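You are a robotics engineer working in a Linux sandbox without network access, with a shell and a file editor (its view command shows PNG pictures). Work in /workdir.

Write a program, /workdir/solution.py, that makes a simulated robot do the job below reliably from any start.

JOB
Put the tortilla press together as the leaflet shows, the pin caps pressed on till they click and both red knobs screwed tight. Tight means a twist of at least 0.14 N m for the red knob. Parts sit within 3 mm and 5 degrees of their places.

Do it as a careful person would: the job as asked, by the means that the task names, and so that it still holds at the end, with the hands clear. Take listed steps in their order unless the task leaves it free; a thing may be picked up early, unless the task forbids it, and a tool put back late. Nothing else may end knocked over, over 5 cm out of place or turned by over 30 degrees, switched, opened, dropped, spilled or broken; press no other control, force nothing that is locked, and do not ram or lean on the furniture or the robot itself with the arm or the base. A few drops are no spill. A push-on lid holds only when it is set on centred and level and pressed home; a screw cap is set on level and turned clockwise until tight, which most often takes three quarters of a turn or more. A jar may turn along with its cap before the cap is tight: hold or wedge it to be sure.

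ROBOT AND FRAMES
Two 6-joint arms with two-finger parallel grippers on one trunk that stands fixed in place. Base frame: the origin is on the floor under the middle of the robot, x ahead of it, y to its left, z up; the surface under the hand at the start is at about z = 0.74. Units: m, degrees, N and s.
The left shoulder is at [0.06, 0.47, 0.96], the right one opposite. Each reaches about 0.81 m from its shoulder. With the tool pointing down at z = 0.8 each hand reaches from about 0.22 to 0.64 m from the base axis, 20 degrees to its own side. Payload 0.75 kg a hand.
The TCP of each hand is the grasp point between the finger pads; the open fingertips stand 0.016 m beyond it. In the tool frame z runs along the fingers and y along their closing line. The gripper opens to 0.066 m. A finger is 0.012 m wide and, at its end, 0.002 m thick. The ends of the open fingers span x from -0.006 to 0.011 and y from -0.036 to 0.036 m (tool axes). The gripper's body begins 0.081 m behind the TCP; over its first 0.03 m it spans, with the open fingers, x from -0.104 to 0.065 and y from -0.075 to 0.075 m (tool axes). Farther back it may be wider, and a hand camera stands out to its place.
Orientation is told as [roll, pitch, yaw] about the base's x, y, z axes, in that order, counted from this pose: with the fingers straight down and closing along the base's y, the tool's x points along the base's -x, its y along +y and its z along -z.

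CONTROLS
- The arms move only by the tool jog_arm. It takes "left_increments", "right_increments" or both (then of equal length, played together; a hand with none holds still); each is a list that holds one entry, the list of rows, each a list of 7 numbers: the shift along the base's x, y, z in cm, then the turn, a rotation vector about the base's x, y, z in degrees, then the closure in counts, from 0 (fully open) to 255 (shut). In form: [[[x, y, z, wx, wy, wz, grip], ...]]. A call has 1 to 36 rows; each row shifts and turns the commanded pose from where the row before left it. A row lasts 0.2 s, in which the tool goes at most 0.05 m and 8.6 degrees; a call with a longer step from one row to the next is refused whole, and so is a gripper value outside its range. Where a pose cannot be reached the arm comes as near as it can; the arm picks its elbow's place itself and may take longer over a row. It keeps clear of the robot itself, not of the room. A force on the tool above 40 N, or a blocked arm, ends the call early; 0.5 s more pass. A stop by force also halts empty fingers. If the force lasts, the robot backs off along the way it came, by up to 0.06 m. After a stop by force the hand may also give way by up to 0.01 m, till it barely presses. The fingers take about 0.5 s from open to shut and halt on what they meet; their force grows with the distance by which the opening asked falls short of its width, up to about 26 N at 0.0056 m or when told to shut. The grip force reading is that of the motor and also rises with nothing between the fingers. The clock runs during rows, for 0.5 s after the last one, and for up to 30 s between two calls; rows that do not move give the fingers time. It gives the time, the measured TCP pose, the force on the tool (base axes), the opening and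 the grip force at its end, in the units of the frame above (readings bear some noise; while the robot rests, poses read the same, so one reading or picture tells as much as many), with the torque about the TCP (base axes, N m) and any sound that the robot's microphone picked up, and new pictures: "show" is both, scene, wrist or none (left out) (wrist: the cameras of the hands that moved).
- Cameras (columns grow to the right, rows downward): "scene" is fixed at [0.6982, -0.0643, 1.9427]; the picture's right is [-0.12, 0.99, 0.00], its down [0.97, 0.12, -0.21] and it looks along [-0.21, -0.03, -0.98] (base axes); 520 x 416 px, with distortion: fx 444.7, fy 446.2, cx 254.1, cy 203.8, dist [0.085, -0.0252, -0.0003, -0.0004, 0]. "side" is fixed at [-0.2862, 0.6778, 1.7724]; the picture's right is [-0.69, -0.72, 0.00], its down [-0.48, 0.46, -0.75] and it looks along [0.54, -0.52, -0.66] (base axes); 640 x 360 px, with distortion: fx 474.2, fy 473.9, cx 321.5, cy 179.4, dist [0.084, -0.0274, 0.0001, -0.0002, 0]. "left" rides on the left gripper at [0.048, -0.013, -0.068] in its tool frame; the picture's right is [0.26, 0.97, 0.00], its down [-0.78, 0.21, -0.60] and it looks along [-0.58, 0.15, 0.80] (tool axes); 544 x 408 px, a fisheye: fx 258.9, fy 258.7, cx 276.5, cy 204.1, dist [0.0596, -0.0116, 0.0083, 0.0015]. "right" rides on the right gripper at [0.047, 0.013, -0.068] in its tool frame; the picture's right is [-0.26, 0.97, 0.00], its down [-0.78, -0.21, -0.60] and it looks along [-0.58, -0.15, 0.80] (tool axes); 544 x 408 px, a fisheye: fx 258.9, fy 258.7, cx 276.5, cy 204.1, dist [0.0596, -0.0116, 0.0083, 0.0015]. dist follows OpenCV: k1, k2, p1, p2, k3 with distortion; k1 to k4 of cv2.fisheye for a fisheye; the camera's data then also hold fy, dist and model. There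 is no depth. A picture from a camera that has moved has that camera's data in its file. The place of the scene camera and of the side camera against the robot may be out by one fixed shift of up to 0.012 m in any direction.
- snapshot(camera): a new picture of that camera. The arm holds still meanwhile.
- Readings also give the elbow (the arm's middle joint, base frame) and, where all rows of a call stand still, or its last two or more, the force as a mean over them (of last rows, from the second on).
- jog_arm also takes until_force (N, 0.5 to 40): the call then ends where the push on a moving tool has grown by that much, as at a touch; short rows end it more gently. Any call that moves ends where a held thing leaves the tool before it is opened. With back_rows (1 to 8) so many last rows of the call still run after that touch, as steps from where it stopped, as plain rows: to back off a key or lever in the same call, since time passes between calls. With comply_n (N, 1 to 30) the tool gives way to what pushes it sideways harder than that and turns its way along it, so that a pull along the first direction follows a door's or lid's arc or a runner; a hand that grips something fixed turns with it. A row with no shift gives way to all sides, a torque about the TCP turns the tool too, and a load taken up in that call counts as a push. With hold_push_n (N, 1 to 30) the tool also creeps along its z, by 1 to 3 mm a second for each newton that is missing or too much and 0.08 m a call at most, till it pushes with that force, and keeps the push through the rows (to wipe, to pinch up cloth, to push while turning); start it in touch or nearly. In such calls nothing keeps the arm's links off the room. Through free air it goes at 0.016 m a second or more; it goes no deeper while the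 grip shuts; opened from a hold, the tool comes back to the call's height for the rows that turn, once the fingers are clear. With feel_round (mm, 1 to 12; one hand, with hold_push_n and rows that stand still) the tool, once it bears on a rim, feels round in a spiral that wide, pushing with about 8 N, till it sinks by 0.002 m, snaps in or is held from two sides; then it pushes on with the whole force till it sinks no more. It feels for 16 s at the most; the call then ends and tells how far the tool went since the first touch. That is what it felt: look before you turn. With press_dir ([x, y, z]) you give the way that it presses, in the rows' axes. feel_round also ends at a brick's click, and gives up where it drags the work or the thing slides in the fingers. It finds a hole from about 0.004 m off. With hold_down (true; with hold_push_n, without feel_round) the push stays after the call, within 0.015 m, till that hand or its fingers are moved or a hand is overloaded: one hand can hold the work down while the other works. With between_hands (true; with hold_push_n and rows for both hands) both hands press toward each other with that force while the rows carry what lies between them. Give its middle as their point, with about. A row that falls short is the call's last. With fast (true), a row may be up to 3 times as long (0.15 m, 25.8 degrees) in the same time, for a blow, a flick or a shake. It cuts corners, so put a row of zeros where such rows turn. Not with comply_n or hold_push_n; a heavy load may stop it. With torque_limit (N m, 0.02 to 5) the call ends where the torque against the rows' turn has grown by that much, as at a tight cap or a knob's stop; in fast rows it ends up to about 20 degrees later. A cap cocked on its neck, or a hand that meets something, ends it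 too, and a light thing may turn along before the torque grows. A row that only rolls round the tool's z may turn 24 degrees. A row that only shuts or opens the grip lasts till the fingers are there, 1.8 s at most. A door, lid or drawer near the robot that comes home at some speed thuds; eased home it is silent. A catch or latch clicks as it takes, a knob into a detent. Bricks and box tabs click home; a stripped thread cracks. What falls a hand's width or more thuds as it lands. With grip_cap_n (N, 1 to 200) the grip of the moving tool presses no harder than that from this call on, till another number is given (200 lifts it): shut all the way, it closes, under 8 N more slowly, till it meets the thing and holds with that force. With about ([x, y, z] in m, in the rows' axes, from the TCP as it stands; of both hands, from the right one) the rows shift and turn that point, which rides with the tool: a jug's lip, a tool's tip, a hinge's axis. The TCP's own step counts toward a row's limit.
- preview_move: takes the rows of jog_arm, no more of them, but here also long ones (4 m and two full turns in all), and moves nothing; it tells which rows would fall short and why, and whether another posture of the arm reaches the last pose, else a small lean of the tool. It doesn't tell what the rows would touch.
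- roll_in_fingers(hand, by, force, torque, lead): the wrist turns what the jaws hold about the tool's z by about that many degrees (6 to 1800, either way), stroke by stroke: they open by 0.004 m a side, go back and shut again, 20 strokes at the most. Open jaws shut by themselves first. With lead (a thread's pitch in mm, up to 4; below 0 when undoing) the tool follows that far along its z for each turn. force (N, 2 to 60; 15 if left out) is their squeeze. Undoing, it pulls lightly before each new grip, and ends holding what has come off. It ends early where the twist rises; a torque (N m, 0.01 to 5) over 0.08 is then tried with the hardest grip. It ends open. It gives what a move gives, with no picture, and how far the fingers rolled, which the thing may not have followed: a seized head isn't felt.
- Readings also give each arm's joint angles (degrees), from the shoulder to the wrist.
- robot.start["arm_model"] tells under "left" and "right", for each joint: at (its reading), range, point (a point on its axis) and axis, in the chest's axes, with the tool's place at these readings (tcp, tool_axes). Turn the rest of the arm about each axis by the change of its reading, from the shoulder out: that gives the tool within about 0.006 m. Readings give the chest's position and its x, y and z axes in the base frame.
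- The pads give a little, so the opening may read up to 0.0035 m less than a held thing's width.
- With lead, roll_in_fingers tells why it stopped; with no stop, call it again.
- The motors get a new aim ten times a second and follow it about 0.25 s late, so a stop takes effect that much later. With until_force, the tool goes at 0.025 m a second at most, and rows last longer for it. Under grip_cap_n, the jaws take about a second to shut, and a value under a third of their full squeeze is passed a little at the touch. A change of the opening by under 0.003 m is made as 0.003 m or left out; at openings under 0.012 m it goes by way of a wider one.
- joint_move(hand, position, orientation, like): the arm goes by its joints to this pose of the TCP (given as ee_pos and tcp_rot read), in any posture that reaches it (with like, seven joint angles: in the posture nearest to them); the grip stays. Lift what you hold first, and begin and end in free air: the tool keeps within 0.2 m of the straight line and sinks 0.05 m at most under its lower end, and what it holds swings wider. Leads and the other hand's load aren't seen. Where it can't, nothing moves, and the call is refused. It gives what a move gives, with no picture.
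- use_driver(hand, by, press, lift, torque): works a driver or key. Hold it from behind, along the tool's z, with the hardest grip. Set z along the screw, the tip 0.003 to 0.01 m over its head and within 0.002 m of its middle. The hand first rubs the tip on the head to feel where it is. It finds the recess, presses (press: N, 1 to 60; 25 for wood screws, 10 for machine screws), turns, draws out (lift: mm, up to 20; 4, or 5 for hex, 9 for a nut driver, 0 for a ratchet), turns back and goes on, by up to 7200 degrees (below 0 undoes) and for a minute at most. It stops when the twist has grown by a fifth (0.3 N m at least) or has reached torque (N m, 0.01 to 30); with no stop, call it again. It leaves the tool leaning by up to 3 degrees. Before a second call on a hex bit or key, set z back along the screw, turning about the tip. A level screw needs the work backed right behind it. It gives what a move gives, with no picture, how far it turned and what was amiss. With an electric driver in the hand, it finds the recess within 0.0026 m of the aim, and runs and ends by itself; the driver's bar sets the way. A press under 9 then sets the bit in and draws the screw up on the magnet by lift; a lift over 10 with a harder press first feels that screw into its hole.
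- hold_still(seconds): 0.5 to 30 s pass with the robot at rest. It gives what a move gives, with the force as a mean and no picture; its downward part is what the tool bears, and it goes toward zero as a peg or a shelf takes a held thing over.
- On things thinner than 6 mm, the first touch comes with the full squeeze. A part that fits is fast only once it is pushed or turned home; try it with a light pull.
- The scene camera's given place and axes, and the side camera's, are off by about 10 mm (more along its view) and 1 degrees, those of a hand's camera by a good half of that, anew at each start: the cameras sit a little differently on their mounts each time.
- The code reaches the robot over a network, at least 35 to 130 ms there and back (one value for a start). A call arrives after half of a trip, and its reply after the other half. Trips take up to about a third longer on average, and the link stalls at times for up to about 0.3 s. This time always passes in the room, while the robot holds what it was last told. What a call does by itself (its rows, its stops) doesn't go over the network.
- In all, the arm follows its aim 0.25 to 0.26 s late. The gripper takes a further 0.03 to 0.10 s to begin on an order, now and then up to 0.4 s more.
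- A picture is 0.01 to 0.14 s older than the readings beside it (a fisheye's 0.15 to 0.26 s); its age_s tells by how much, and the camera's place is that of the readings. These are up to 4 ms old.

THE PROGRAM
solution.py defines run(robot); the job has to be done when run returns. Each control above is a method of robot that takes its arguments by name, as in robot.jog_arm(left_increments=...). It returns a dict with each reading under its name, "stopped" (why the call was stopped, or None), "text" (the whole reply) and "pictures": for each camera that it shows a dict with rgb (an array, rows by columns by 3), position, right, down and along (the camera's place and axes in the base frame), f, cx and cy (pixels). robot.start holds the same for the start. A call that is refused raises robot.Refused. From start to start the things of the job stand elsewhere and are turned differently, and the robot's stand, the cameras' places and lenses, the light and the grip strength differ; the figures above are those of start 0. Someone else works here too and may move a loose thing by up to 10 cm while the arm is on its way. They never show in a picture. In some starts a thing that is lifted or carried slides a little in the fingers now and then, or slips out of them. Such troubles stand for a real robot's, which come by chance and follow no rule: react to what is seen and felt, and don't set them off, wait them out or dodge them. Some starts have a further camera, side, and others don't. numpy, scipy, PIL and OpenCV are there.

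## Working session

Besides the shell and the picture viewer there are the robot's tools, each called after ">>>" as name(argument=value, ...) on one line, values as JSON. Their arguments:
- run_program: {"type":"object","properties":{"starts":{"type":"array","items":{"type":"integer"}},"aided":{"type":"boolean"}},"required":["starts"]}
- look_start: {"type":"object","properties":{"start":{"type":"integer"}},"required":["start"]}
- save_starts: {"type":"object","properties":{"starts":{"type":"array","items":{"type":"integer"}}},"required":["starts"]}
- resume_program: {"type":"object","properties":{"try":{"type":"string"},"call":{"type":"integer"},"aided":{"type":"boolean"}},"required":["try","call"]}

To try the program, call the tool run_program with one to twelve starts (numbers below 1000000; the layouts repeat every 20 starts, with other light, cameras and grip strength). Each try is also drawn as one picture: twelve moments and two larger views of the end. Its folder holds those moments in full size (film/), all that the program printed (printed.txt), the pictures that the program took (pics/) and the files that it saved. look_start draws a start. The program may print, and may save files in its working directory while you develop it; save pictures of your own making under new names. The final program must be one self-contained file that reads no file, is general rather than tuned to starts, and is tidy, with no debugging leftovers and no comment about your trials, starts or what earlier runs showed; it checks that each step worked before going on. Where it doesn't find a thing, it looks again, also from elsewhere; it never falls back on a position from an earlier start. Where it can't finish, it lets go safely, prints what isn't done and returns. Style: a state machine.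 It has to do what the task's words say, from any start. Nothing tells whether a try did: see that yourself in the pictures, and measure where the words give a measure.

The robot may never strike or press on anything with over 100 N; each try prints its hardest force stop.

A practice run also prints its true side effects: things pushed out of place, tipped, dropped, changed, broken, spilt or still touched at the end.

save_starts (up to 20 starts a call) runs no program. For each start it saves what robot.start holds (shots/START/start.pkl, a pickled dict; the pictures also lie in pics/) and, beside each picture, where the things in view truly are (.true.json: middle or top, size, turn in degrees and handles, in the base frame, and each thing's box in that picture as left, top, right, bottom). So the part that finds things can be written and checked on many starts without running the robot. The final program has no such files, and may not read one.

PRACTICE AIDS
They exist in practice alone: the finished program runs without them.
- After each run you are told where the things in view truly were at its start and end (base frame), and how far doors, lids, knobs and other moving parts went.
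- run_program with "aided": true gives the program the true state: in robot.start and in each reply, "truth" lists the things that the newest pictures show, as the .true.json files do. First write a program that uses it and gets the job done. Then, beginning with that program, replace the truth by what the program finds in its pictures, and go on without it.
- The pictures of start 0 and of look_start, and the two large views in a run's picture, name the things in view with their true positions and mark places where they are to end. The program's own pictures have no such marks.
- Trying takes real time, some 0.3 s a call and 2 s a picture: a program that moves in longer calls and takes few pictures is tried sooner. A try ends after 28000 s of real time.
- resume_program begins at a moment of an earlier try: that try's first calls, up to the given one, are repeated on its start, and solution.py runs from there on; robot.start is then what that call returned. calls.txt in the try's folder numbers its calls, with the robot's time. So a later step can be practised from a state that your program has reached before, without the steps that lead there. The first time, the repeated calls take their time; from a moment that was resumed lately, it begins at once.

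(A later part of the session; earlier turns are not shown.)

```bash
cd /workdir; python3 -c "
import json,pickle
ALL={}
for i in range(20):
    T={}
    s=pickle.load(open(f'shots/{i}/start.pkl','rb'))
    for c in ['scene','left','right','side']:
        try: t=json.load(open(f'shots/{i}/pics/000_{c}.true.json'))['things']
        except: continue
        for o in t:
            k=(o['name'],tuple(o['centre']))
            T[k]=o
    ALL[i]=list(T.values())
    if i<16: continue
    print(i,len(T),list(s['pictures'].keys()),s['pictures']['scene']['position'])
    print('   ',' | '.join(f\"{o['name'].split()[0][:2]+o['name'].split()[-1][:2]} {o['centre'][0]:.2f},{o['centre'][1]:.2f},{o['yaw']:.0f}\" for k,o in sorted(T.items())))
json.dump(ALL,open('layouts.json','w'))
import collections
S=collections.Counter()
for i in range(20):
  for o in ALL[i]: S[(o['name'],tuple(o['size']),o['tilt'],tuple(o['foot_top_z']),tuple(sorted(o.keys()-{'name','size','tilt','foot_top_z','centre','yaw','box'})))]+=1
for k,v in sorted(S.items()): print(k,v)
"
```

```text
16 15 ['scene', 'right', 'left', 'side'] [ 0.1351 -0.2287  1.8717]
    hipi 0.35,0.28,-79 | hipi 0.36,0.22,-79 | lele 0.77,-0.08,-91 | pica 0.37,-0.44,-67 | pica 0.38,-0.31,-66 | pire 0.35,0.25,-79 | prba 0.52,-0.07,-95 | prle 0.59,0.17,180 | prpl 0.61,-0.45,-170 | rekn 0.32,-0.41,133 | rekn 0.58,0.28,133 | shup 0.33,-0.25,25 | shup 0.52,-0.25,10 | taup 0.38,-0.05,-31 | taup 0.39,0.05,-69
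17 14 ['scene', 'right', 'left', 'side'] [ 0.229  -0.0368  1.9351]
    hipi 0.45,0.32,-60 | hipi 0.48,0.27,-60 | pica 0.42,-0.36,-109 | pica 0.44,-0.30,-73 | pire 0.47,0.29,-60 | prba 0.48,-0.02,-93 | prle 0.64,0.12,91 | prpl 0.68,-0.47,-63 | rekn 0.34,-0.38,-156 | rekn 0.57,0.21,19 | shup 0.35,-0.18,6 | shup 0.60,-0.25,121 | taup 0.20,0.12,95 | taup 0.34,-0.05,114
18 14 ['scene', 'right', 'left', 'side'] [ 0.1896 -0.065   1.8447]
    hipi 0.45,0.18,-91 | hipi 0.45,0.23,-91 | pica 0.36,-0.35,-109 | pica 0.37,-0.30,-76 | pire 0.45,0.21,-91 | prba 0.51,-0.04,4 | prle 0.69,0.22,-160 | prpl 0.57,-0.43,-70 | rekn 0.23,0.27,62 | rekn 0.31,-0.12,174 | shup 0.32,-0.42,84 | shup 0.38,-0.23,99 | taup 0.33,0.10,3 | taup 0.47,0.33,25
19 14 ['scene', 'right', 'left', 'side'] [ 0.2338 -0.2513  1.9026]
    hipi 0.52,0.28,-81 | hipi 0.53,0.22,-81 | pica 0.33,-0.47,-95 | pica 0.35,-0.39,-106 | pire 0.53,0.25,-81 | prba 0.44,-0.04,-63 | prle 0.61,0.31,-90 | prpl 0.59,-0.45,-174 | rekn 0.35,-0.53,-92 | rekn 0.36,0.19,122 | shup 0.48,-0.28,-80 | shup 0.65,0.08,-148 | taup 0.30,0.34,-12 | taup 0.73,0.15,23
('hinge pin', (0.022, 0.022, 0.099), 90, (0.75, 0.772), ()) 40
('leaflet', (0.42, 0.193, 0.265), 0, (0.74, 1.005), ()) 1
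('pin cap', (0.022, 0.022, 0.018), 90, (0.74, 0.762), ()) 40
('pin rest', (0.11, 0.075, 0.022), 0, (0.74, 0.762), ()) 20
('press base', (0.26, 0.18, 0.032), 0, (0.74, 0.772), ()) 20
('press lever', (0.281, 0.03, 0.038), 0, (0.74, 0.778), ()) 20
('pressing plate', (0.21, 0.17, 0.046), 0, (0.74, 0.786), ()) 20
('red knob', (0.034, 0.034, 0.036), 0, (0.74, 0.776), ()) 40
('short upright', (0.03, 0.02, 0.082), 0, (0.74, 0.822), ()) 40
('tall upright', (0.03, 0.02, 0.11), 0, (0.74, 0.85), ()) 40
```

```bash
cd /workdir; cat > kin.py <<'EOF'
import numpy as np, cv2, pickle
from scipy.spatial.transform import Rotation as Rot
R0=np.diag([-1.,1.,-1.])
def rpy2R(r): return Rot.from_euler('xyz',r,degrees=True).as_matrix()@R0
def R2rpy(R): return Rot.from_matrix(R@R0).as_euler('xyz',degrees=True)
def rv(v): return Rot.from_rotvec(np.asarray(v,float),degrees=True).as_matrix()
def tov(R): return Rot.from_matrix(R).as_rotvec(degrees=True)
def ray(pic,uv):
    uv=np.asarray(uv,float).reshape(-1,1,2)
    K=np.array([[pic['f'],0,pic['cx']],[0,pic['fy'],pic['cy']],[0,0,1]])
    D=np.array(pic['dist'],float)
    n=(cv2.fisheye.undistortPoints(uv,K,D) if pic['model']=='fisheye' else cv2.undistortPoints(uv,K,D)).reshape(-1,2)
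    d=n[:,:1]*np.array(pic['right'])+n[:,1:]*np.array(pic['down'])+np.array(pic['along'])
    return d/np.linalg.norm(d,axis=1,keepdims=True)
def tri(obs):
    A=np.zeros((3,3));b=np.zeros(3)
    for pic,uv in obs:
        d=ray(pic,uv)[0];M=np.eye(3)-np.outer(d,d);A+=M;b+=M@np.array(pic['position'])
    return np.linalg.solve(A,b)
EOF
python3 -c "
from kin import *
s=pickle.load(open('shots/0/start.pkl','rb'));P=s['pictures']
print(tri([(P['scene'],(343,402)),(P['side'],(180,104))]))
print(tri([(P['scene'],(134,385)),(P['side'],(284,54))]))
print(tri([(P['scene'],(333,321)),(P['side'],(227,189))]))
print(tri([(P['scene'],(167,307)),(P['side'],(320,130))]))
m=s['arm_model']['left'];p=np.array(m['point'])
for a,b in [(1,3),(3,5),(5,6)]: print(np.linalg.norm(p[a]-p[b]))
print(np.linalg.norm(p[5]-m['tcp']))
"
```

```text
[0.86646286 0.13728757 0.99750517]
[ 0.8811536  -0.27389096  1.01027963]
[0.71423606 0.13599532 0.75662705]
[ 0.73340217 -0.2897484   0.76054672]
0.30585530892891166
0.30001903272959196
0.10472186973120755
0.1997388795402638
```

```bash
cd /workdir; cat >> kin.py <<'EOF'
class Chain:
    def __init__(s,m,chest=(0,0,0.96)):
        k=[0,1,3,4,5,6]
        s.at=np.array(m['at'])[k]; s.rng=np.array(m['range'])[k]
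        s.pt=np.array(m['point'])[k]+chest; s.ax=np.array(m['axis'])[k]
        s.ax/=np.linalg.norm(s.ax,axis=1,keepdims=True)
        s.tcp=np.array(m['tcp'])+chest; s.R=Rot.from_matrix(np.array(m['tool_axes']).T).as_matrix()
    def fk(s,q):
        R=np.eye(3);t=np.zeros(3);P=[];A=[]
        for i in range(6):
            P.append(R@s.pt[i]+t);A.append(R@s.ax[i])
            Ri=cv2.Rodrigues(s.ax[i]*np.radians(q[i]-s.at[i]))[0]
            t=t+R@(s.pt[i]-Ri@s.pt[i]);R=R@Ri
        return R@s.tcp+t,R@s.R,np.array(P),np.array(A)
    def ik(s,p,R,q=None,n=60):
        q=np.array(s.at if q is None else q,float)
        for _ in range(n):
            pp,RR,P,A=s.fk(q)
            e=np.r_[p-pp,0.2*cv2.Rodrigues(R@RR.T)[0].ravel()]
            if np.linalg.norm(e)<1e-5:break
            J=np.vstack([np.cross(A,pp-P).T,0.2*A.T])
            d=np.degrees(J.T@np.linalg.solve(J@J.T+1e-4*np.eye(6),e))
            d*=min(1,20/np.abs(d).max())
            q=np.clip(q+d,s.rng[:,0],s.rng[:,1])
        return q,np.linalg.norm(e)
EOF
python3 -c "
from kin import *
s=pickle.load(open('shots/0/start.pkl','rb'))
np.set_printoptions(precision=3,suppress=True)
L=Chain(s['arm_model']['left']);Rr=Chain(s['arm_model']['right'])
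for C,ys,yaw in((L,(0.14,0.06),-30),(Rr,(-0.27,-0.17),25)):
  for y in ys:
    for x,z,p in((0.73,0.98,-60),(0.70,0.91,-55),(0.66,0.84,-45)):
      print(y,x,z,C.ik(np.array([x,y,z]),rpy2R([0,p,yaw])))
print(L.fk([0,0,0,0,0,0]))
"
```

```text
0.14 0.73 0.98 (array([ 25.079,  52.706,  40.064,   9.203,  27.669, -10.671]), np.float64(8.509637555359778e-06))
0.14 0.7 0.91 (array([ 26.471,  50.062,  55.865,   8.737,  19.377, -10.315]), np.float64(2.695768686933033e-06))
0.14 0.66 0.84 (array([28.497, 50.694, 63.445,  2.975, 20.941, -3.88 ]), np.float64(2.5183607692036057e-06))
0.06 0.73 0.98 (array([31.867, 61.54 , 22.   , -2.532, 34.899,  2.907]), np.float64(0.036634062415900365))
0.06 0.7 0.91 (array([33.366, 64.821, 26.924, -5.001, 33.446,  6.073]), np.float64(2.280934188315116e-06))
0.06 0.66 0.84 (array([35.39 , 62.277, 40.347, -7.044, 32.745,  9.716]), np.float64(5.740751211716196e-07))
-0.27 0.73 0.98 (array([ 13.881,  39.745,  64.262,  30.778,  19.028, -35.055]), np.float64(4.235219422688674e-06))
-0.27 0.7 0.91 (array([ 14.895,  39.719,  75.542,  39.315,  13.092, -44.473]), np.float64(6.880283298628857e-07))
-0.27 0.66 0.84 (array([ 16.551,  41.127,  82.343,  26.852,  13.271, -32.286]), np.float64(6.9308312522068125e-06))
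-0.17 0.73 0.98 (array([23.846, 48.18 , 48.646,  2.518, 23.24 , -2.945]), np.float64(3.7729744283903447e-06))
-0.17 0.7 0.91 (array([25.147, 46.792, 62.131, -0.461, 16.118,  0.475]), np.float64(9.148186620089448e-06))
-0.17 0.66 0.84 (array([26.979, 47.811, 69.144, -4.512, 18.157,  5.636]), np.float64(3.251519232560985e-06))
(array([0.119, 0.47 , 1.76 ]), array([[ 1.   ,  0.001, -0.001],
       [-0.001,  1.   , -0.   ],
       [ 0.001,  0.   ,  1.   ]]), array([[0.06 , 0.47 , 0.912],
       [0.06 , 0.47 , 0.96 ],
       [0.12 , 0.47 , 1.26 ],
       [0.119, 0.47 , 1.46 ],
       [0.12 , 0.47 , 1.56 ],
       [0.12 , 0.47 , 1.665]]), array([[ 0.,  0., -1.],
       [ 0.,  1.,  0.],
       [ 0.,  1.,  0.],
       [ 0., -0., -1.],
       [-0.,  1.,  0.],
       [-0.,  0., -1.]]))
```

```bash
cd /workdir; cat > ex_base.py <<'EOF'
import time
np.set_printoptions(precision=4,suppress=True,linewidth=200)
class Arm:
    def __init__(s,robot,side):
        s.r=robot;s.side=side;s.last=robot.start;s.grip=0
        s.p=np.array(robot.start[side+'_ee_pos']);s.R=rpy2R(robot.start[side+'_tcp_rot'])
    def meas(s,d=None):
        d=d or s.last
        return np.array(d[s.side+'_ee_pos']),rpy2R(d[s.side+'_tcp_rot'])
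    def jog(s,rows,**k):
        s.last=s.r.jog_arm(**{s.side+'_increments':[[[float(v) for v in r] for r in rows]]},**k)
        return s.last
    def goto(s,p,R,grip=None,step=0.03,n=None,**k):
        p=np.array(p,float)
        if grip is not None:s.grip=grip
        dp=p-s.p;w=tov(R@s.R.T)
        n=n or int(max(1,np.ceil(np.linalg.norm(dp)/step),np.ceil(np.linalg.norm(w)/7)))
        d=s.jog([list(dp*100/n)+list(w/n)+[s.grip]]*n,**k)
        s.p=p;s.R=R
        mp,mR=s.meas()
        print(s.side,'t',d['time'],'goal',p,'err mm',(mp-p)*1000,'deg',tov(mR@R.T),'F',d[s.side+'_force'],d['stopped'])
        return d
EOF
cat > e1.py <<'EOF'
def run(robot):
    import os,sys
    print(os.getcwd(),os.listdir('.'),os.path.exists('/workdir/kin.py'),sys.version)
    print([a for a in dir(robot) if not a.startswith('_')])
    L=Arm(robot,'left');R=Arm(robot,'right')
    d=L.goto([0.5,0.15,1.0],rpy2R([0,-30,-20]))
    print(d['text'])
    for y,yaw in((0.13,-25),(0.07,-35)):
        for x,z,p in((0.72,0.99,-55),(0.70,0.92,-50),(0.66,0.86,-42)):
            L.goto([x,y,z],rpy2R([0,p,yaw]),show='wrist')
        L.goto([0.65,y,1.0],rpy2R([0,-50,yaw]))
    L.goto([0.4,0.3,1.05],rpy2R([0,-20,-20]))
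    R.goto([0.5,-0.25,1.0],rpy2R([0,-30,20]))
    for y,yaw in((-0.24,10),(-0.14,22),(-0.08,32)):
        for x,z,p in((0.74,0.99,-55),(0.71,0.92,-50),(0.67,0.85,-42)):
            R.goto([x,y,z],rpy2R([0,p,yaw]),show='wrist')
        R.goto([0.65,y,1.0],rpy2R([0,-50,yaw]))
    R.goto([0.4,-0.3,1.05],rpy2R([0,-20,20]),show='both')
EOF
cat kin.py ex_base.py e1.py > solution.py
```

```text
(no output)
```

>>> run_program(starts=[0])

```text
start 0: the program ran to its end; ended at 40 s after 24 calls; force stops 0; side effects: none; picture: runs/003_start0/film.png
truly, at the start (base frame, m): press base middle [0.546, -0.049, 0.756], turned -67.0 degrees; short upright middle [0.366, 0.066, 0.781], turned -24.0 degrees; tall upright middle [0.503, 0.187, 0.795], turned 39.0 degrees; short upright middle [0.493, -0.304, 0.781], turned 132.0 degrees; tall upright middle [0.428, 0.173, 0.795], turned 144.0 degrees; pressing plate middle [0.685, -0.444, 0.763], turned -151.0 degrees; press lever middle [0.683, 0.312, 0.759], turned -115.0 degrees; hinge pin middle [0.516, 0.331, 0.761], turned -67.0 degrees; hinge pin middle [0.538, 0.28, 0.761], turned -67.0 degrees; red knob middle [0.467, -0.5, 0.758], turned 153.0 degrees; red knob middle [0.303, 0.233, 0.758], turned 66.0 degrees; pin cap middle [0.455, -0.38, 0.751], turned -124.0 degrees; pin cap middle [0.413, -0.471, 0.751], turned -64.0 degrees; pin rest middle [0.529, 0.307, 0.751], turned -67.0 degrees
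truly, at the end (base frame, m): press base middle [0.546, -0.049, 0.756], turned -67.0 degrees; short upright middle [0.366, 0.066, 0.781], turned -24.0 degrees; tall upright middle [0.503, 0.187, 0.795], turned 39.0 degrees; short upright middle [0.493, -0.304, 0.781], turned 132.0 degrees; tall upright middle [0.428, 0.173, 0.795], turned 144.0 degrees; pressing plate middle [0.685, -0.444, 0.763], turned -151.0 degrees; press lever middle [0.683, 0.312, 0.759], turned -115.0 degrees; hinge pin middle [0.516, 0.331, 0.761], turned -67.0 degrees; hinge pin middle [0.538, 0.28, 0.761], turned -67.0 degrees; red knob middle [0.467, -0.5, 0.758], turned 153.0 degrees; red knob middle [0.303, 0.233, 0.758], turned 66.0 degrees; pin cap middle [0.455, -0.38, 0.751], turned -124.0 degrees; pin cap middle [0.413, -0.471, 0.751], turned -64.0 degrees; pin rest middle [0.529, 0.307, 0.751], turned -67.0 degrees
.299  -1.0289] F [12.4, -6.7, -1.3] None
left t 7.0 goal [0.66 0.13 0.86] err mm [ -1.4   1.8 -18.2] deg [ 0.2333  2.0993 -0.7905] F [10.4, -6.2, -2.5] None
left t 8.6 goal [0.65 0.13 1.  ] err mm [  1.1   1.9 -23.5] deg [ 0.3159  2.3904 -0.8283] F [0.6, 0.0, -2.2] None
left t 9.8 goal [0.72 0.07 0.99] err mm [-21.1  16.2  -1.1] deg [0.6266 2.2243 1.93  ] F [-4.8, 1.8, 0.3] None
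left t 11.1 goal [0.7  0.07 0.92] err mm [-22.4  20.2 -19.4] deg [1.3209 3.323  2.1782] F [12.3, -7.0, -0.9] None
left t 12.3 goal [0.66 0.07 0.86] err mm [-25.6  19.4 -16.4] deg [1.6907 3.08   2.2407] F [10.1, -6.7, -2.3] None
left t 13.9 goal [0.65 0.07 1.  ] err mm [-19.   20.6 -19.8] deg [1.5919 3.6227 2.3549] F [0.6, 0.7, -3.2] None
left t 17.0 goal [0.4  0.3  1.05] err mm [-18.7  14.7   7.4] deg [1.0182 0.9161 1.8324] F [4.0, -2.1, 1.6] None
right t 18.8 goal [ 0.5  -0.25  1.  ] err mm [-4.8 -2.9 -3.2] deg [-0.1443  0.9052  0.0986] F [-4.3, -2.1, -0.5] None
right t 21.2 goal [ 0.74 -0.24  0.99] err mm [-2.7 -1.2 -9.9] deg [-0.1779  0.984   0.5   ] F [-8.7, -4.3, -1.7] None
right t 22.4 goal [ 0.71 -0.24  0.92] err mm [  0.1  -1.5 -23.8] deg [-0.2844  1.9808  0.1755] F [9.1, 4.4, -2.1] None
right t 23.6 goal [ 0.67 -0.24  0.85] err mm [ -4.1  -1.8 -19.2] deg [-0.2431  1.3787  0.    ] F [7.9, 2.5, -2.0] None
right t 25.5 goal [ 0.65 -0.24  1.  ] err mm [  1.8  -1.5 -20.3] deg [-0.2323  1.6853  0.1756] F [5.3, 2.8, -1.4] None
right t 27.1 goal [ 0.74 -0.14  0.99] err mm [ -2.5  -7.  -14.6] deg [-0.2793  1.5024 -0.4941] F [-4.7, -1.6, 0.2] None
right t 28.4 goal [ 0.71 -0.14  0.92] err mm [ -7.   -5.2 -27.6] deg [-0.7004  2.0897  0.0507] F [10.8, 6.8, -1.1] None
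right t 29.6 goal [ 0.67 -0.14  0.85] err mm [ -7.3  -7.2 -22.7] deg [-0.4601  1.7548 -0.1028] F [7.7, 4.9, -1.5] None
right t 31.7 goal [ 0.65 -0.14  1.  ] err mm [ -3.7  -5.8 -23.8] deg [-0.8348  1.7118 -0.0511] F [8.9, 5.3, 0.1] None
right t 33.1 goal [ 0.74 -0.08  0.99] err mm [-31.  -21.7 -14.6] deg [-1.2446  3.0937 -3.057 ] F [-1.4, -1.5, 0.7] None
right t 34.4 goal [ 0.71 -0.08  0.92] err mm [-31.2 -24.9 -23.8] deg [-1.7602  3.2577 -2.9499] F [11.6, 6.6, -1.3] None
right t 35.6 goal [ 0.67 -0.08  0.85] err mm [-31.6 -24.9 -18.3] deg [-1.8425  2.512  -2.9589] F [8.1, 5.8, -1.8] None
right t 37.4 goal [ 0.65 -0.08  1.  ] err mm [-27.3 -24.4 -17.5] deg [-1.36    2.4488 -3.1243] F [8.8, 5.3, -0.1] None
right t 40.4 goal [ 0.4  -0.3   1.05] err mm [-26.8 -20.1   3.4] deg [-1.9489  1.0226 -2.6259] F [3.6, 2.4, 1.8] None
```

```bash
cd /workdir; head -30 runs/003_start0/printed.txt | cut -c1-220; ls runs/003_start0 runs/003_start0/pics | tr '\n' ' '; head -5 runs/003_start0/calls.txt | cut -c1-300
cat > mont.py <<'EOF'
import sys,cv2,numpy as np
# mont.py out cols scale files...
out,cols,sc=sys.argv[1],int(sys.argv[2]),float(sys.argv[3])
ims=[]
for f in sys.argv[4:]:
    i=cv2.imread(f);i=cv2.resize(i,None,fx=sc,fy=sc,interpolation=cv2.INTER_CUBIC if sc>1 else cv2.INTER_AREA)
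    cv2.putText(i,f.split('/')[-1],(3,14),0,0.5,(255,255,255),1);ims.append(i)
h=max(i.shape[0] for i in ims);w=max(i.shape[1] for i in ims)
rows=(len(ims)+cols-1)//cols
M=np.zeros((rows*h,cols*w,3),np.uint8)
for k,i in enumerate(ims):M[k//cols*h:k//cols*h+i.shape[0],k%cols*w:k%cols*w+i.shape[1]]=i
cv2.imwrite(out,M)
EOF
python3 mont.py v/a.png 3 0.8 $(ls runs/003_start0/pics/*.png | grep -v 000_ | head -15)
```

```text
/workdir/runs/003_start0 ['.link', 'solution.py', 'printed.txt', 'pics'] True 3.13.15 (main, Aug  5 2026, 12:25:43) [GCC 15.3.0]
['Refused', 'start']
left t 2.2 goal [0.5  0.15 1.  ] err mm [ 2.  -0.8 -4.1] deg [ 0.0339  1.3707 -0.1451] F [5.1, -4.8, 0.5] None
time: 2.2
left_ee_pos: [0.502, 0.1492, 0.9959]
left_tcp_rot: [-0.5, -28.7, -19.9]
left_force: [5.1, -4.8, 0.5]
left_wrist_torque: [0.13, 0.02, -0.01]
left_opening: 0.0661
left_gripper_force: 0.1
left_joint angles: [39.1, 20.0, 0.0, 79.7, -10.8, 53.4, 23.4]
left_elbow: [0.1831, 0.3701, 1.2221]
right_ee_pos: [0.3492, -0.2708, 0.9918]
right_tcp_rot: [-0.4, 0.6, 0.2]
right_force: [0.6, -0.6, 0.4]
right_wrist_torque: [-0.01, 0.03, 0.02]
right_opening: 0.0661
right_gripper_force: 0.1
right_joint angles: [34.5, 0.4, 0.0, 102.7, 0.1, 77.6, 34.3]
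right_elbow: [0.1111, -0.4351, 1.26]
left joints allow a turn about the tool's z of: [190.0, -150.0]
chest position: [0.0, 0.0, 0.96]
chest axes: [[1.0, 0.0, 0.0], [0.0, 1.0, 0.0], [0.0, 0.0, 1.0]]
left t 4.5 goal [0.72 0.13 0.99] err mm [-0.1  0.3 -3.1] deg [-0.0491  1.1273 -0.9327] F [-10.4, 5.8, -0.8] None
left t 5.7 goal [0.7  0.13 0.92] err mm [ -1.3   0.9 -22.2] deg [ 0.2783  2.299  -1.0289] F [12.4, -6.7, -1.3] None
left t 7.0 goal [0.66 0.13 0.86] err mm [ -1.4   1.8 -18.2] deg [ 0.2333  2.0993 -0.7905] F [10.4, -6.2, -2.5] None
left t 8.6 goal [0.65 0.13 1.  ] err mm [  1.1   1.9 -23.5] deg [ 0.3159  2.3904 -0.8283] F [0.6, 0.0, -2.2] None
left t 9.8 goal [0.72 0.07 0.99] err mm [-21.1  16.2  -1.1] deg [0.6266 2.2243 1.93  ] F [-4.8, 1.8, 0.3] None
left t 11.1 goal [0.7  0.07 0.92] err mm [-22.4  20.2 -19.4] deg [1.3209 3.323  2.1782] F [12.3, -7.0, -0.9] None
left t 12.3 goal [0.66 0.07 0.86] err mm [-25.6  19.4 -16.4] deg [1.6907 3.08   2.2407] F [10.1, -6.7, -2.3] None
runs/003_start0: calls.txt film film.png pics printed.txt solution.py  runs/003_start0/pics: 000_left.json 000_left.png 000_right.json 000_right.png 000_scene.json 000_scene.png 000_side.json 000_side.png 002_left.json 002_left.png 003_left.json 003_left.png 005_left.json 005_left.png 007_left.json 007_left.png 008_left.json 008_left.png 010_left.json 010_left.png 015_right.json 015_right.png 016_right.json 016_right.png 018_right.json 018_right.png 020_right.json 020_right.png 021_right.json 021_right.png 023_right.json 023_right.png 025_right.json 025_right.png 026_right.json 026_right.png 028_right.json 028_right.png 030_right.json 030_right.png 030_scene.json 030_scene.png 1 2.2 s jog_arm
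2 4.5 s jog_arm
3 5.7 s jog_arm
4 7.0 s jog_arm
5 8.6 s jog_arm
```

View /workdir/v/a.png

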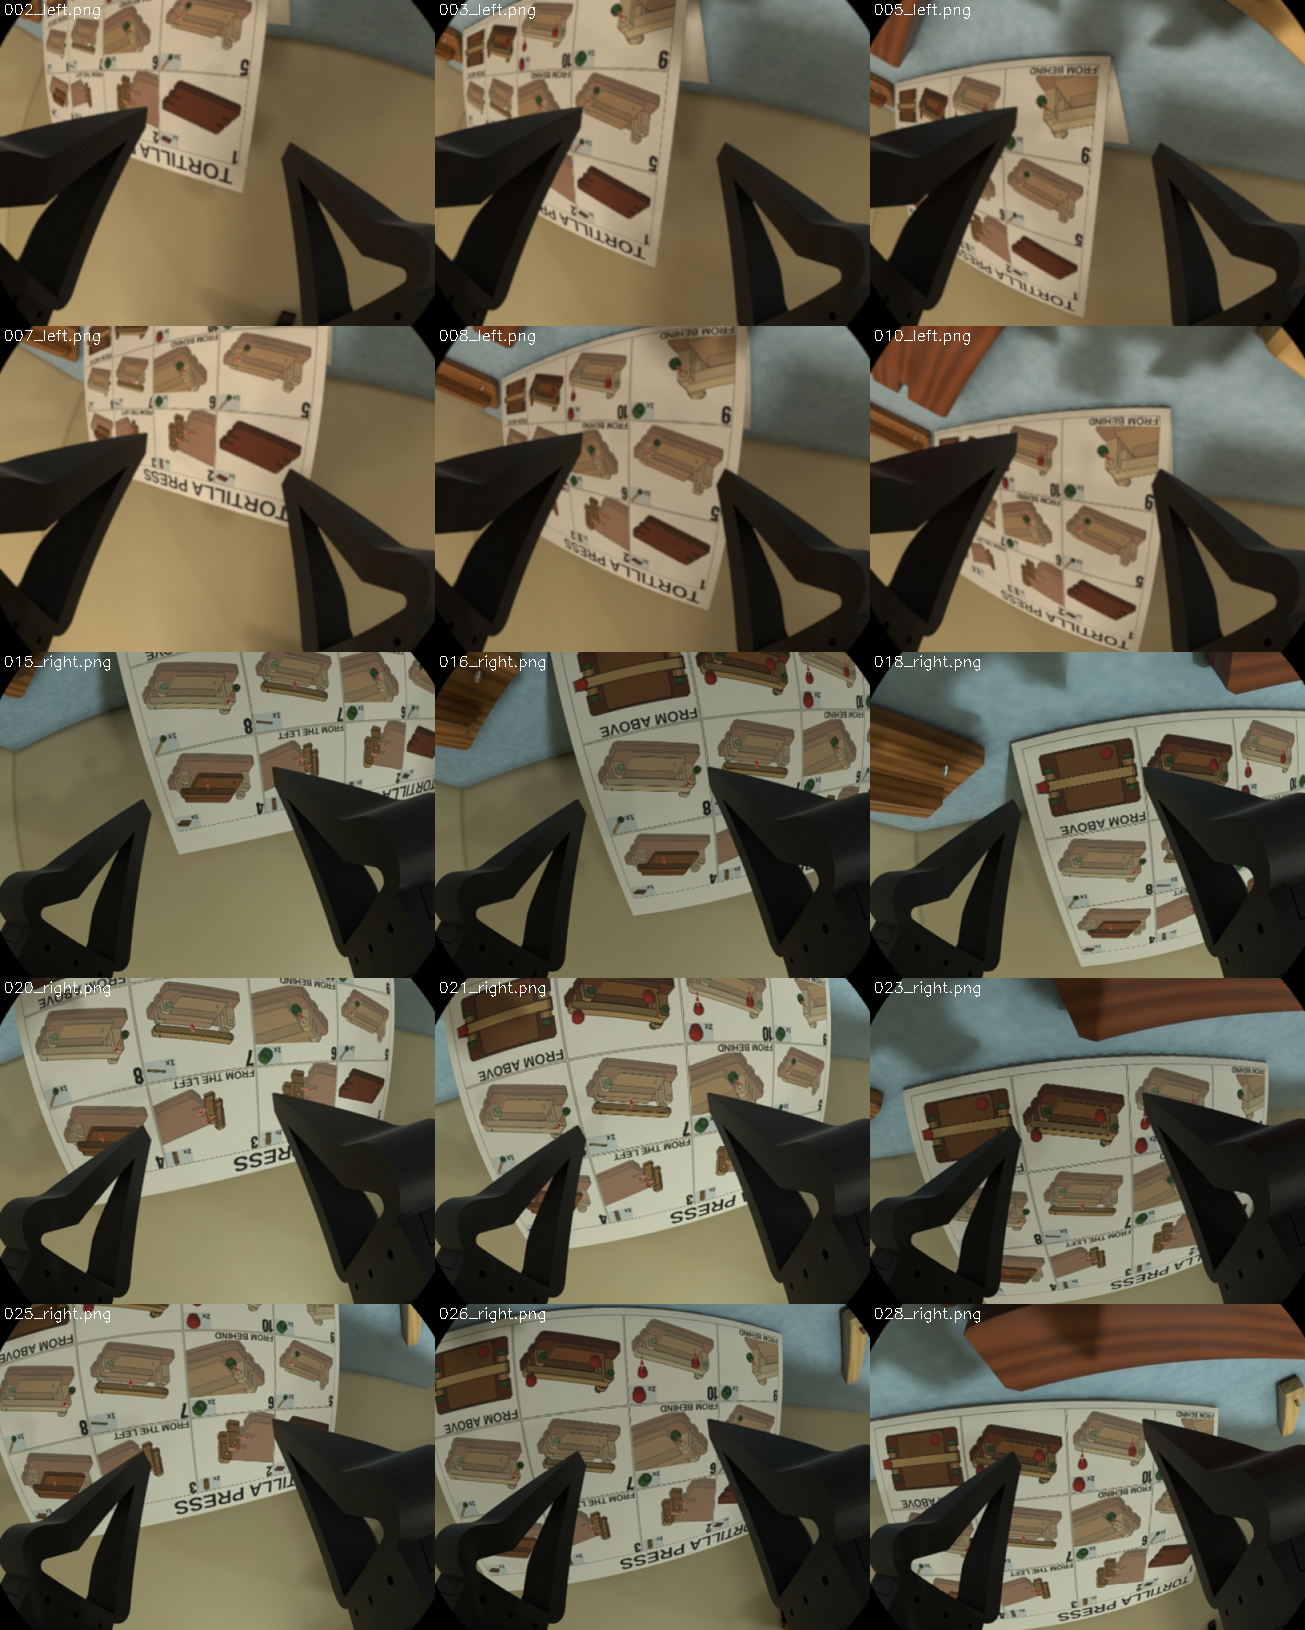

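```bash
cd /workdir; cat >> kin.py <<'EOF'
def proj(pic,X):
    X=np.asarray(X,float);sh=X.shape[:-1];d=X.reshape(-1,3)-np.array(pic['position'])
    x,y,z=d@np.array(pic['right']),d@np.array(pic['down']),d@np.array(pic['along'])
    k=pic['dist']
    if pic['model']=='fisheye':
        r=np.hypot(x,y)+1e-12;t=np.arctan2(r,z);t2=t*t
        g=t*(1+t2*(k[0]+t2*(k[1]+t2*(k[2]+t2*k[3]))))/r;u,v=x*g,y*g
    else:
        x=x/z;y=y/z;r2=x*x+y*y;g=1+r2*(k[0]+r2*(k[1]+r2*k[4]))
        u=x*g+2*k[2]*x*y+k[3]*(r2+2*x*x);v=y*g+k[2]*(r2+2*y*y)+2*k[3]*x*y
    return np.stack([pic['f']*u+pic['cx'],pic['fy']*v+pic['cy']],-1).reshape(sh+(2,))
def load(f):
    import json
    p=json.load(open(f+'.json'));p['rgb']=cv2.imread(f+'.png')[:,:,::-1].copy();return p
def rect(pic,o,ex,ey,w,h,res):
    u,v=np.meshgrid((np.arange(w)-w/2)*res,(np.arange(h)-h/2)*res)
    X=np.array(o)+u[...,None]*np.array(ex)+v[...,None]*np.array(ey)
    m=proj(pic,X).astype(np.float32)
    return cv2.remap(pic['rgb'],m[...,0],m[...,1],cv2.INTER_CUBIC)
EOF
python3 -c "
from kin import *
D='runs/003_start0/pics/'
# panel centres picked in the pictures
pick=[('002_left',(250,130)),('007_left',(240,130)),('020_right',(250,180)),('015_right',(262,165)),('003_left',(225,140)),('025_right',(280,80)),('021_right',(240,140)),('016_right',(265,145)),('005_left',(255,125)),('026_right',(295,62)),('026_right',(170,70)),('018_right',(272,160))]
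n=np.array([-0.866,0,0.5]);o=np.array([0.797,0,0.875]);ims=[]
for f,uv in pick:
    p=load(D+f);d=ray(p,uv)[0];c=np.array(p['position']);X=c+d*((o-c)@n)/(d@n)
    im=rect(p,X,[0,-1,0],[-0.5,0,-0.866],480,400,0.00028).astype(float)
    im=im/np.percentile(im.reshape(-1,3),92,axis=0)*235
    im=255*np.clip(im/255,0,1)**0.8
    im=im+1.0*(im-cv2.GaussianBlur(im,(0,0),3))
    ims.append(np.clip(im,0,255).astype(np.uint8)[:,:,::-1])
cv2.imwrite('v/leaf.png',np.vstack([np.hstack(ims[r*4:r*4+4]) for r in range(3)]))
"
```

```text
(no output)
```

View /workdir/v/leaf.png

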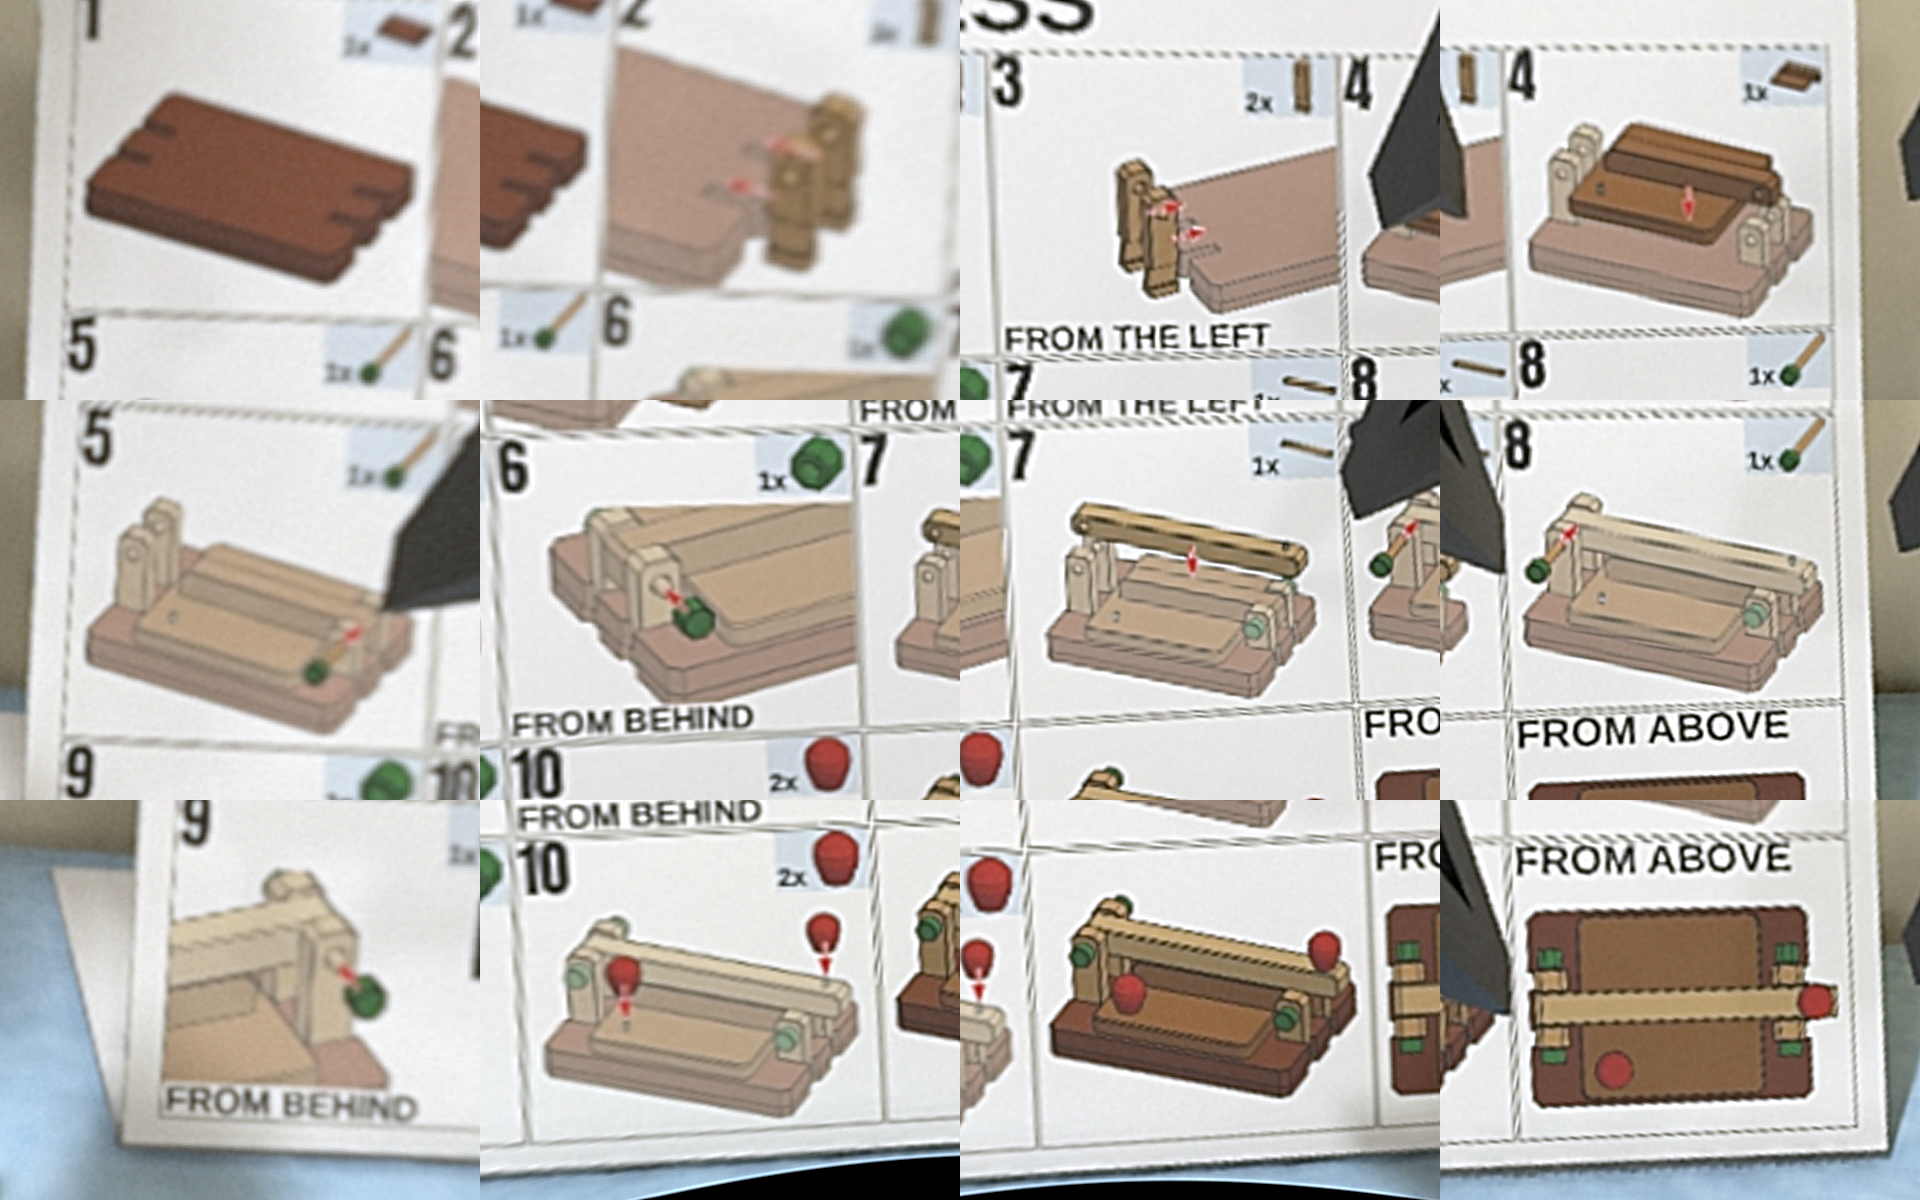

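```bash
cd /workdir
cat > e2.py <<'EOF'
def run(robot):
    L=Arm(robot,'left');R=Arm(robot,'right')
    C={s:Chain(robot.start['arm_model'][s]) for s in('left','right')}
    def look(A,t,dist,yaw,pitch=0,up=0.0):
        Rt=rpy2R([0,pitch,yaw]);sg=1 if A.side=='left' else -1
        al=Rt@np.array([-0.58,0.15*sg,0.80]);dn=Rt@np.array([-0.78,0.21*sg,-0.6])
        p=np.array(t)-al*(dist-0.084)+dn*up
        q,e=C[A.side].ik(p,Rt,np.array(A.last[A.side+'_joint angles'])[[0,1,3,4,5,6]])
        if e>1e-3: print('unreach',t,yaw,pitch,e);return
        A.goto([A.p[0],A.p[1],max(A.p[2],0.92)],A.R)
        A.goto([p[0],p[1],max(p[2],0.92)],Rt)
        A.goto(p+[0,0,0.008],Rt);robot.hold_still(seconds=0.5);robot.snapshot(camera=A.side)
    # right arm: short upright (0.493,-0.304) yaw 132
    look(R,(0.493,-0.304,0.78),0.15,42,-25,0.02)
    look(R,(0.493,-0.304,0.78),0.15,-48,-25,0.02)
    look(R,(0.493,-0.304,0.78),0.16,0,0,0.02)
    look(R,(0.455,-0.38,0.751),0.12,56,-15,0.01)
    look(R,(0.455,-0.38,0.751),0.12,-34,-15,0.01)
    look(R,(0.413,-0.471,0.751),0.12,-64,-15,0.01)
    look(R,(0.467,-0.5,0.758),0.13,0,-25,0.01)
    look(R,(0.685,-0.444,0.763),0.24,0,-10,0.05)
    look(R,(0.6,-0.48,0.763),0.16,-50,-20,0.03)
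    look(R,(0.6,-0.48,0.763),0.16,20,-20,0.03)
    look(R,(0.59,-0.16,0.76),0.16,70,-25,0.03)
    look(R,(0.546,-0.049,0.77),0.28,50,-5,0.06)
    R.goto([0.35,-0.35,1.0],rpy2R([0,0,0]))
    look(L,(0.495,0.07,0.76),0.17,-67,-25,0.03)
    look(L,(0.495,0.07,0.76),0.17,-67,0,0.05)
    look(L,(0.428,0.173,0.795),0.17,-36,-25,0.02)
    look(L,(0.428,0.173,0.795),0.17,54,-25,0.02)
    look(L,(0.529,0.307,0.755),0.16,23,0,0.03)
    look(L,(0.529,0.307,0.755),0.16,-67,-15,0.03)
    look(L,(0.63,0.2,0.76),0.15,-25,-20,0.03)
    look(L,(0.73,0.42,0.76),0.15,-25,-20,0.03)
    look(L,(0.683,0.312,0.76),0.26,-25,-10,0.06)
EOF
cat kin.py ex_base.py e2.py > solution.py
```

```text
(no output)
```

>>> run_program(starts=[20], aided=true)

```text
start 20: the program ran to its end; ended at 124 s after 106 calls; force stops 0; side effects: none; picture: runs/004_start20/film.png
truly, at the start (base frame, m): press base middle [0.546, -0.05, 0.756], turned -67.0 degrees; short upright middle [0.366, 0.065, 0.781], turned -24.0 degrees; tall upright middle [0.504, 0.187, 0.795], turned 39.0 degrees; short upright middle [0.493, -0.304, 0.781], turned 132.0 degrees; tall upright middle [0.428, 0.173, 0.795], turned 143.0 degrees; pressing plate middle [0.685, -0.444, 0.763], turned -151.0 degrees; press lever middle [0.684, 0.311, 0.759], turned -115.0 degrees; hinge pin middle [0.516, 0.331, 0.761], turned -67.0 degrees; hinge pin middle [0.538, 0.28, 0.761], turned -67.0 degrees; red knob middle [0.466, -0.5, 0.758], turned 153.0 degrees; red knob middle [0.303, 0.233, 0.758], turned 66.0 degrees; pin cap middle [0.455, -0.38, 0.751], turned -124.0 degrees; pin cap middle [0.413, -0.471, 0.751], turned -64.0 degrees
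truly, at the end (base frame, m): press base middle [0.546, -0.05, 0.756], turned -67.0 degrees; short upright middle [0.366, 0.065, 0.781], turned -24.0 degrees; tall upright middle [0.504, 0.187, 0.795], turned 39.0 degrees; short upright middle [0.493, -0.304, 0.781], turned 132.0 degrees; tall upright middle [0.428, 0.173, 0.795], turned 143.0 degrees; pressing plate middle [0.685, -0.444, 0.763], turned -151.0 degrees; press lever middle [0.684, 0.311, 0.759], turned -115.0 degrees; hinge pin middle [0.516, 0.331, 0.761], turned -67.0 degrees; hinge pin middle [0.538, 0.28, 0.761], turned -67.0 degrees; red knob middle [0.466, -0.5, 0.758], turned 153.0 degrees; red knob middle [0.303, 0.233, 0.758], turned 66.0 degrees; pin cap middle [0.455, -0.38, 0.751], turned -124.0 degrees; pin cap middle [0.413, -0.471, 0.751], turned -64.0 degrees; pin rest middle [0.53, 0.306, 0.751], turned -67.0 degrees
.046   1.4525 -0.6718] F [2.8, -3.4, 0.3] None
left t 87.9 goal [0.3701 0.2043 0.8617] err mm [-1.8256  5.4056  7.8577] deg [-0.6731  0.6156 -0.7218] F [0.9, -0.7, 2.8] None
left t 90.0 goal [0.3701 0.2043 0.92  ] err mm [-3.5256  6.5056 -4.8   ] deg [ 0.2763  1.7769 -0.3689] F [0.1, 1.2, -3.0] None
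left t 93.1 goal [0.3967 0.1151 0.92  ] err mm [-2.7056  3.8744  2.1   ] deg [ 0.8309 -0.3902 -0.914 ] F [-3.6, 5.9, -0.8] None
left t 94.1 goal [0.3967 0.1151 0.8617] err mm [-2.0056  0.0744  6.0577] deg [ 0.2966 -0.4413 -0.4853] F [0.5, -1.1, 2.2] None
left t 96.2 goal [0.3967 0.1151 0.92  ] err mm [ -2.4056   2.1744 -10.4   ] deg [ 1.9585  0.4502 -0.7639] F [0.4, 0.2, -2.1] None
left t 98.3 goal [0.512  0.2942 0.92  ] err mm [-4.0567  1.6749  4.8   ] deg [-0.092  -0.0392  0.2   ] F [-5.9, 3.0, -0.4] None
left t 99.5 goal [0.512  0.2942 0.8418] err mm [-4.2567  1.5749  8.5   ] deg [-0.3824 -0.3791 -0.1009] F [0.7, -1.1, 0.8] None
left t 101.8 goal [0.512  0.2942 0.92  ] err mm [ -6.3567   2.0749 -11.2   ] deg [ 0.27    1.4167 -0.2084] F [0.5, -0.3, -3.3] None
left t 104.9 goal [0.5085 0.3422 0.92  ] err mm [-1.5315  1.2317 -3.6   ] deg [-0.5602  2.0732 -0.2639] F [5.3, -1.3, -0.2] None
left t 106.1 goal [0.5085 0.3422 0.8338] err mm [-2.8315  2.4317  8.7374] deg [-0.4387  1.2834 -0.1612] F [1.6, -0.1, 2.0] None
left t 108.3 goal [0.5085 0.3422 0.92  ] err mm [-5.8315  1.9317 -7.7   ] deg [-0.3523  3.1127 -0.4789] F [-0.8, 0.0, -2.5] None
left t 110.3 goal [0.5939 0.2129 0.92  ] err mm [-5.0597  1.5197  0.1   ] deg [-0.9426  1.3222 -0.5032] F [-7.0, 2.7, -0.2] None
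left t 111.7 goal [0.5939 0.2129 0.8294] err mm [-3.5597  2.4197  5.459 ] deg [-0.8975  0.7473 -0.2075] F [0.7, -0.8, 2.4] None
left t 114.1 goal [0.5939 0.2129 0.92  ] err mm [ -6.4597   2.7197 -16.2   ] deg [-0.1012  2.6952 -0.419 ] F [0.4, 0.4, -3.2] None
left t 116.5 goal [0.6939 0.4329 0.92  ] err mm [-3.2597  1.8197 -0.4   ] deg [-1.0351  1.3566  0.0632] F [-11.5, 0.6, -1.3] None
left t 117.9 goal [0.6939 0.4329 0.8294] err mm [-5.3597  1.8197  5.059 ] deg [-1.0272  0.9165 -0.1742] F [1.2, 0.2, 3.0] None
left t 120.4 goal [0.6939 0.4329 0.92  ] err mm [ -5.9597  -0.4803 -19.1   ] deg [-1.3517  2.9375 -0.4445] F [-0.7, -0.2, -3.0] None
left t 122.0 goal [0.6    0.3355 0.9245] err mm [ -2.0038  -1.2752 -12.8147] deg [-0.8767  1.8477 -0.5599] F [8.6, -1.5, -0.4] None
left t 122.7 goal [0.6    0.3355 0.9325] err mm [ -5.2038   0.0248 -18.4147] deg [-0.6773  2.7465 -0.4785] F [1.0, 0.9, -3.5] None
```

```bash
cd /workdir; ls runs; grep unreach runs/*_start20/printed.txt; ls runs/*_start20/pics | grep png | tr '\n' ' '
```

```text
002_start1
003_start0
004_start20
000_left.png 000_right.png 000_scene.png 000_side.png 005_right.png 012_right.png 018_right.png 024_right.png 030_right.png 036_right.png 042_right.png 048_right.png 054_right.png 060_right.png 066_right.png 072_right.png 079_left.png 085_left.png 091_left.png 097_left.png 103_left.png 109_left.png 115_left.png 121_left.png 126_left.png 
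```

```bash
cd /workdir; D=runs/004_start20/pics; python3 mont.py v/a.png 3 1.0 $(ls $D/*right.png | grep -v 000_); python3 mont.py v/b.png 3 1.0 $(ls $D/*left.png | grep -v 000_); ls -la --time-style=full-iso runs/004_start20 $D | awk '{print $7,$9}' | sort | sed -n '1,4p;$p'
```

```text
 
 
 
 
18:38:06.512838950 ..
```

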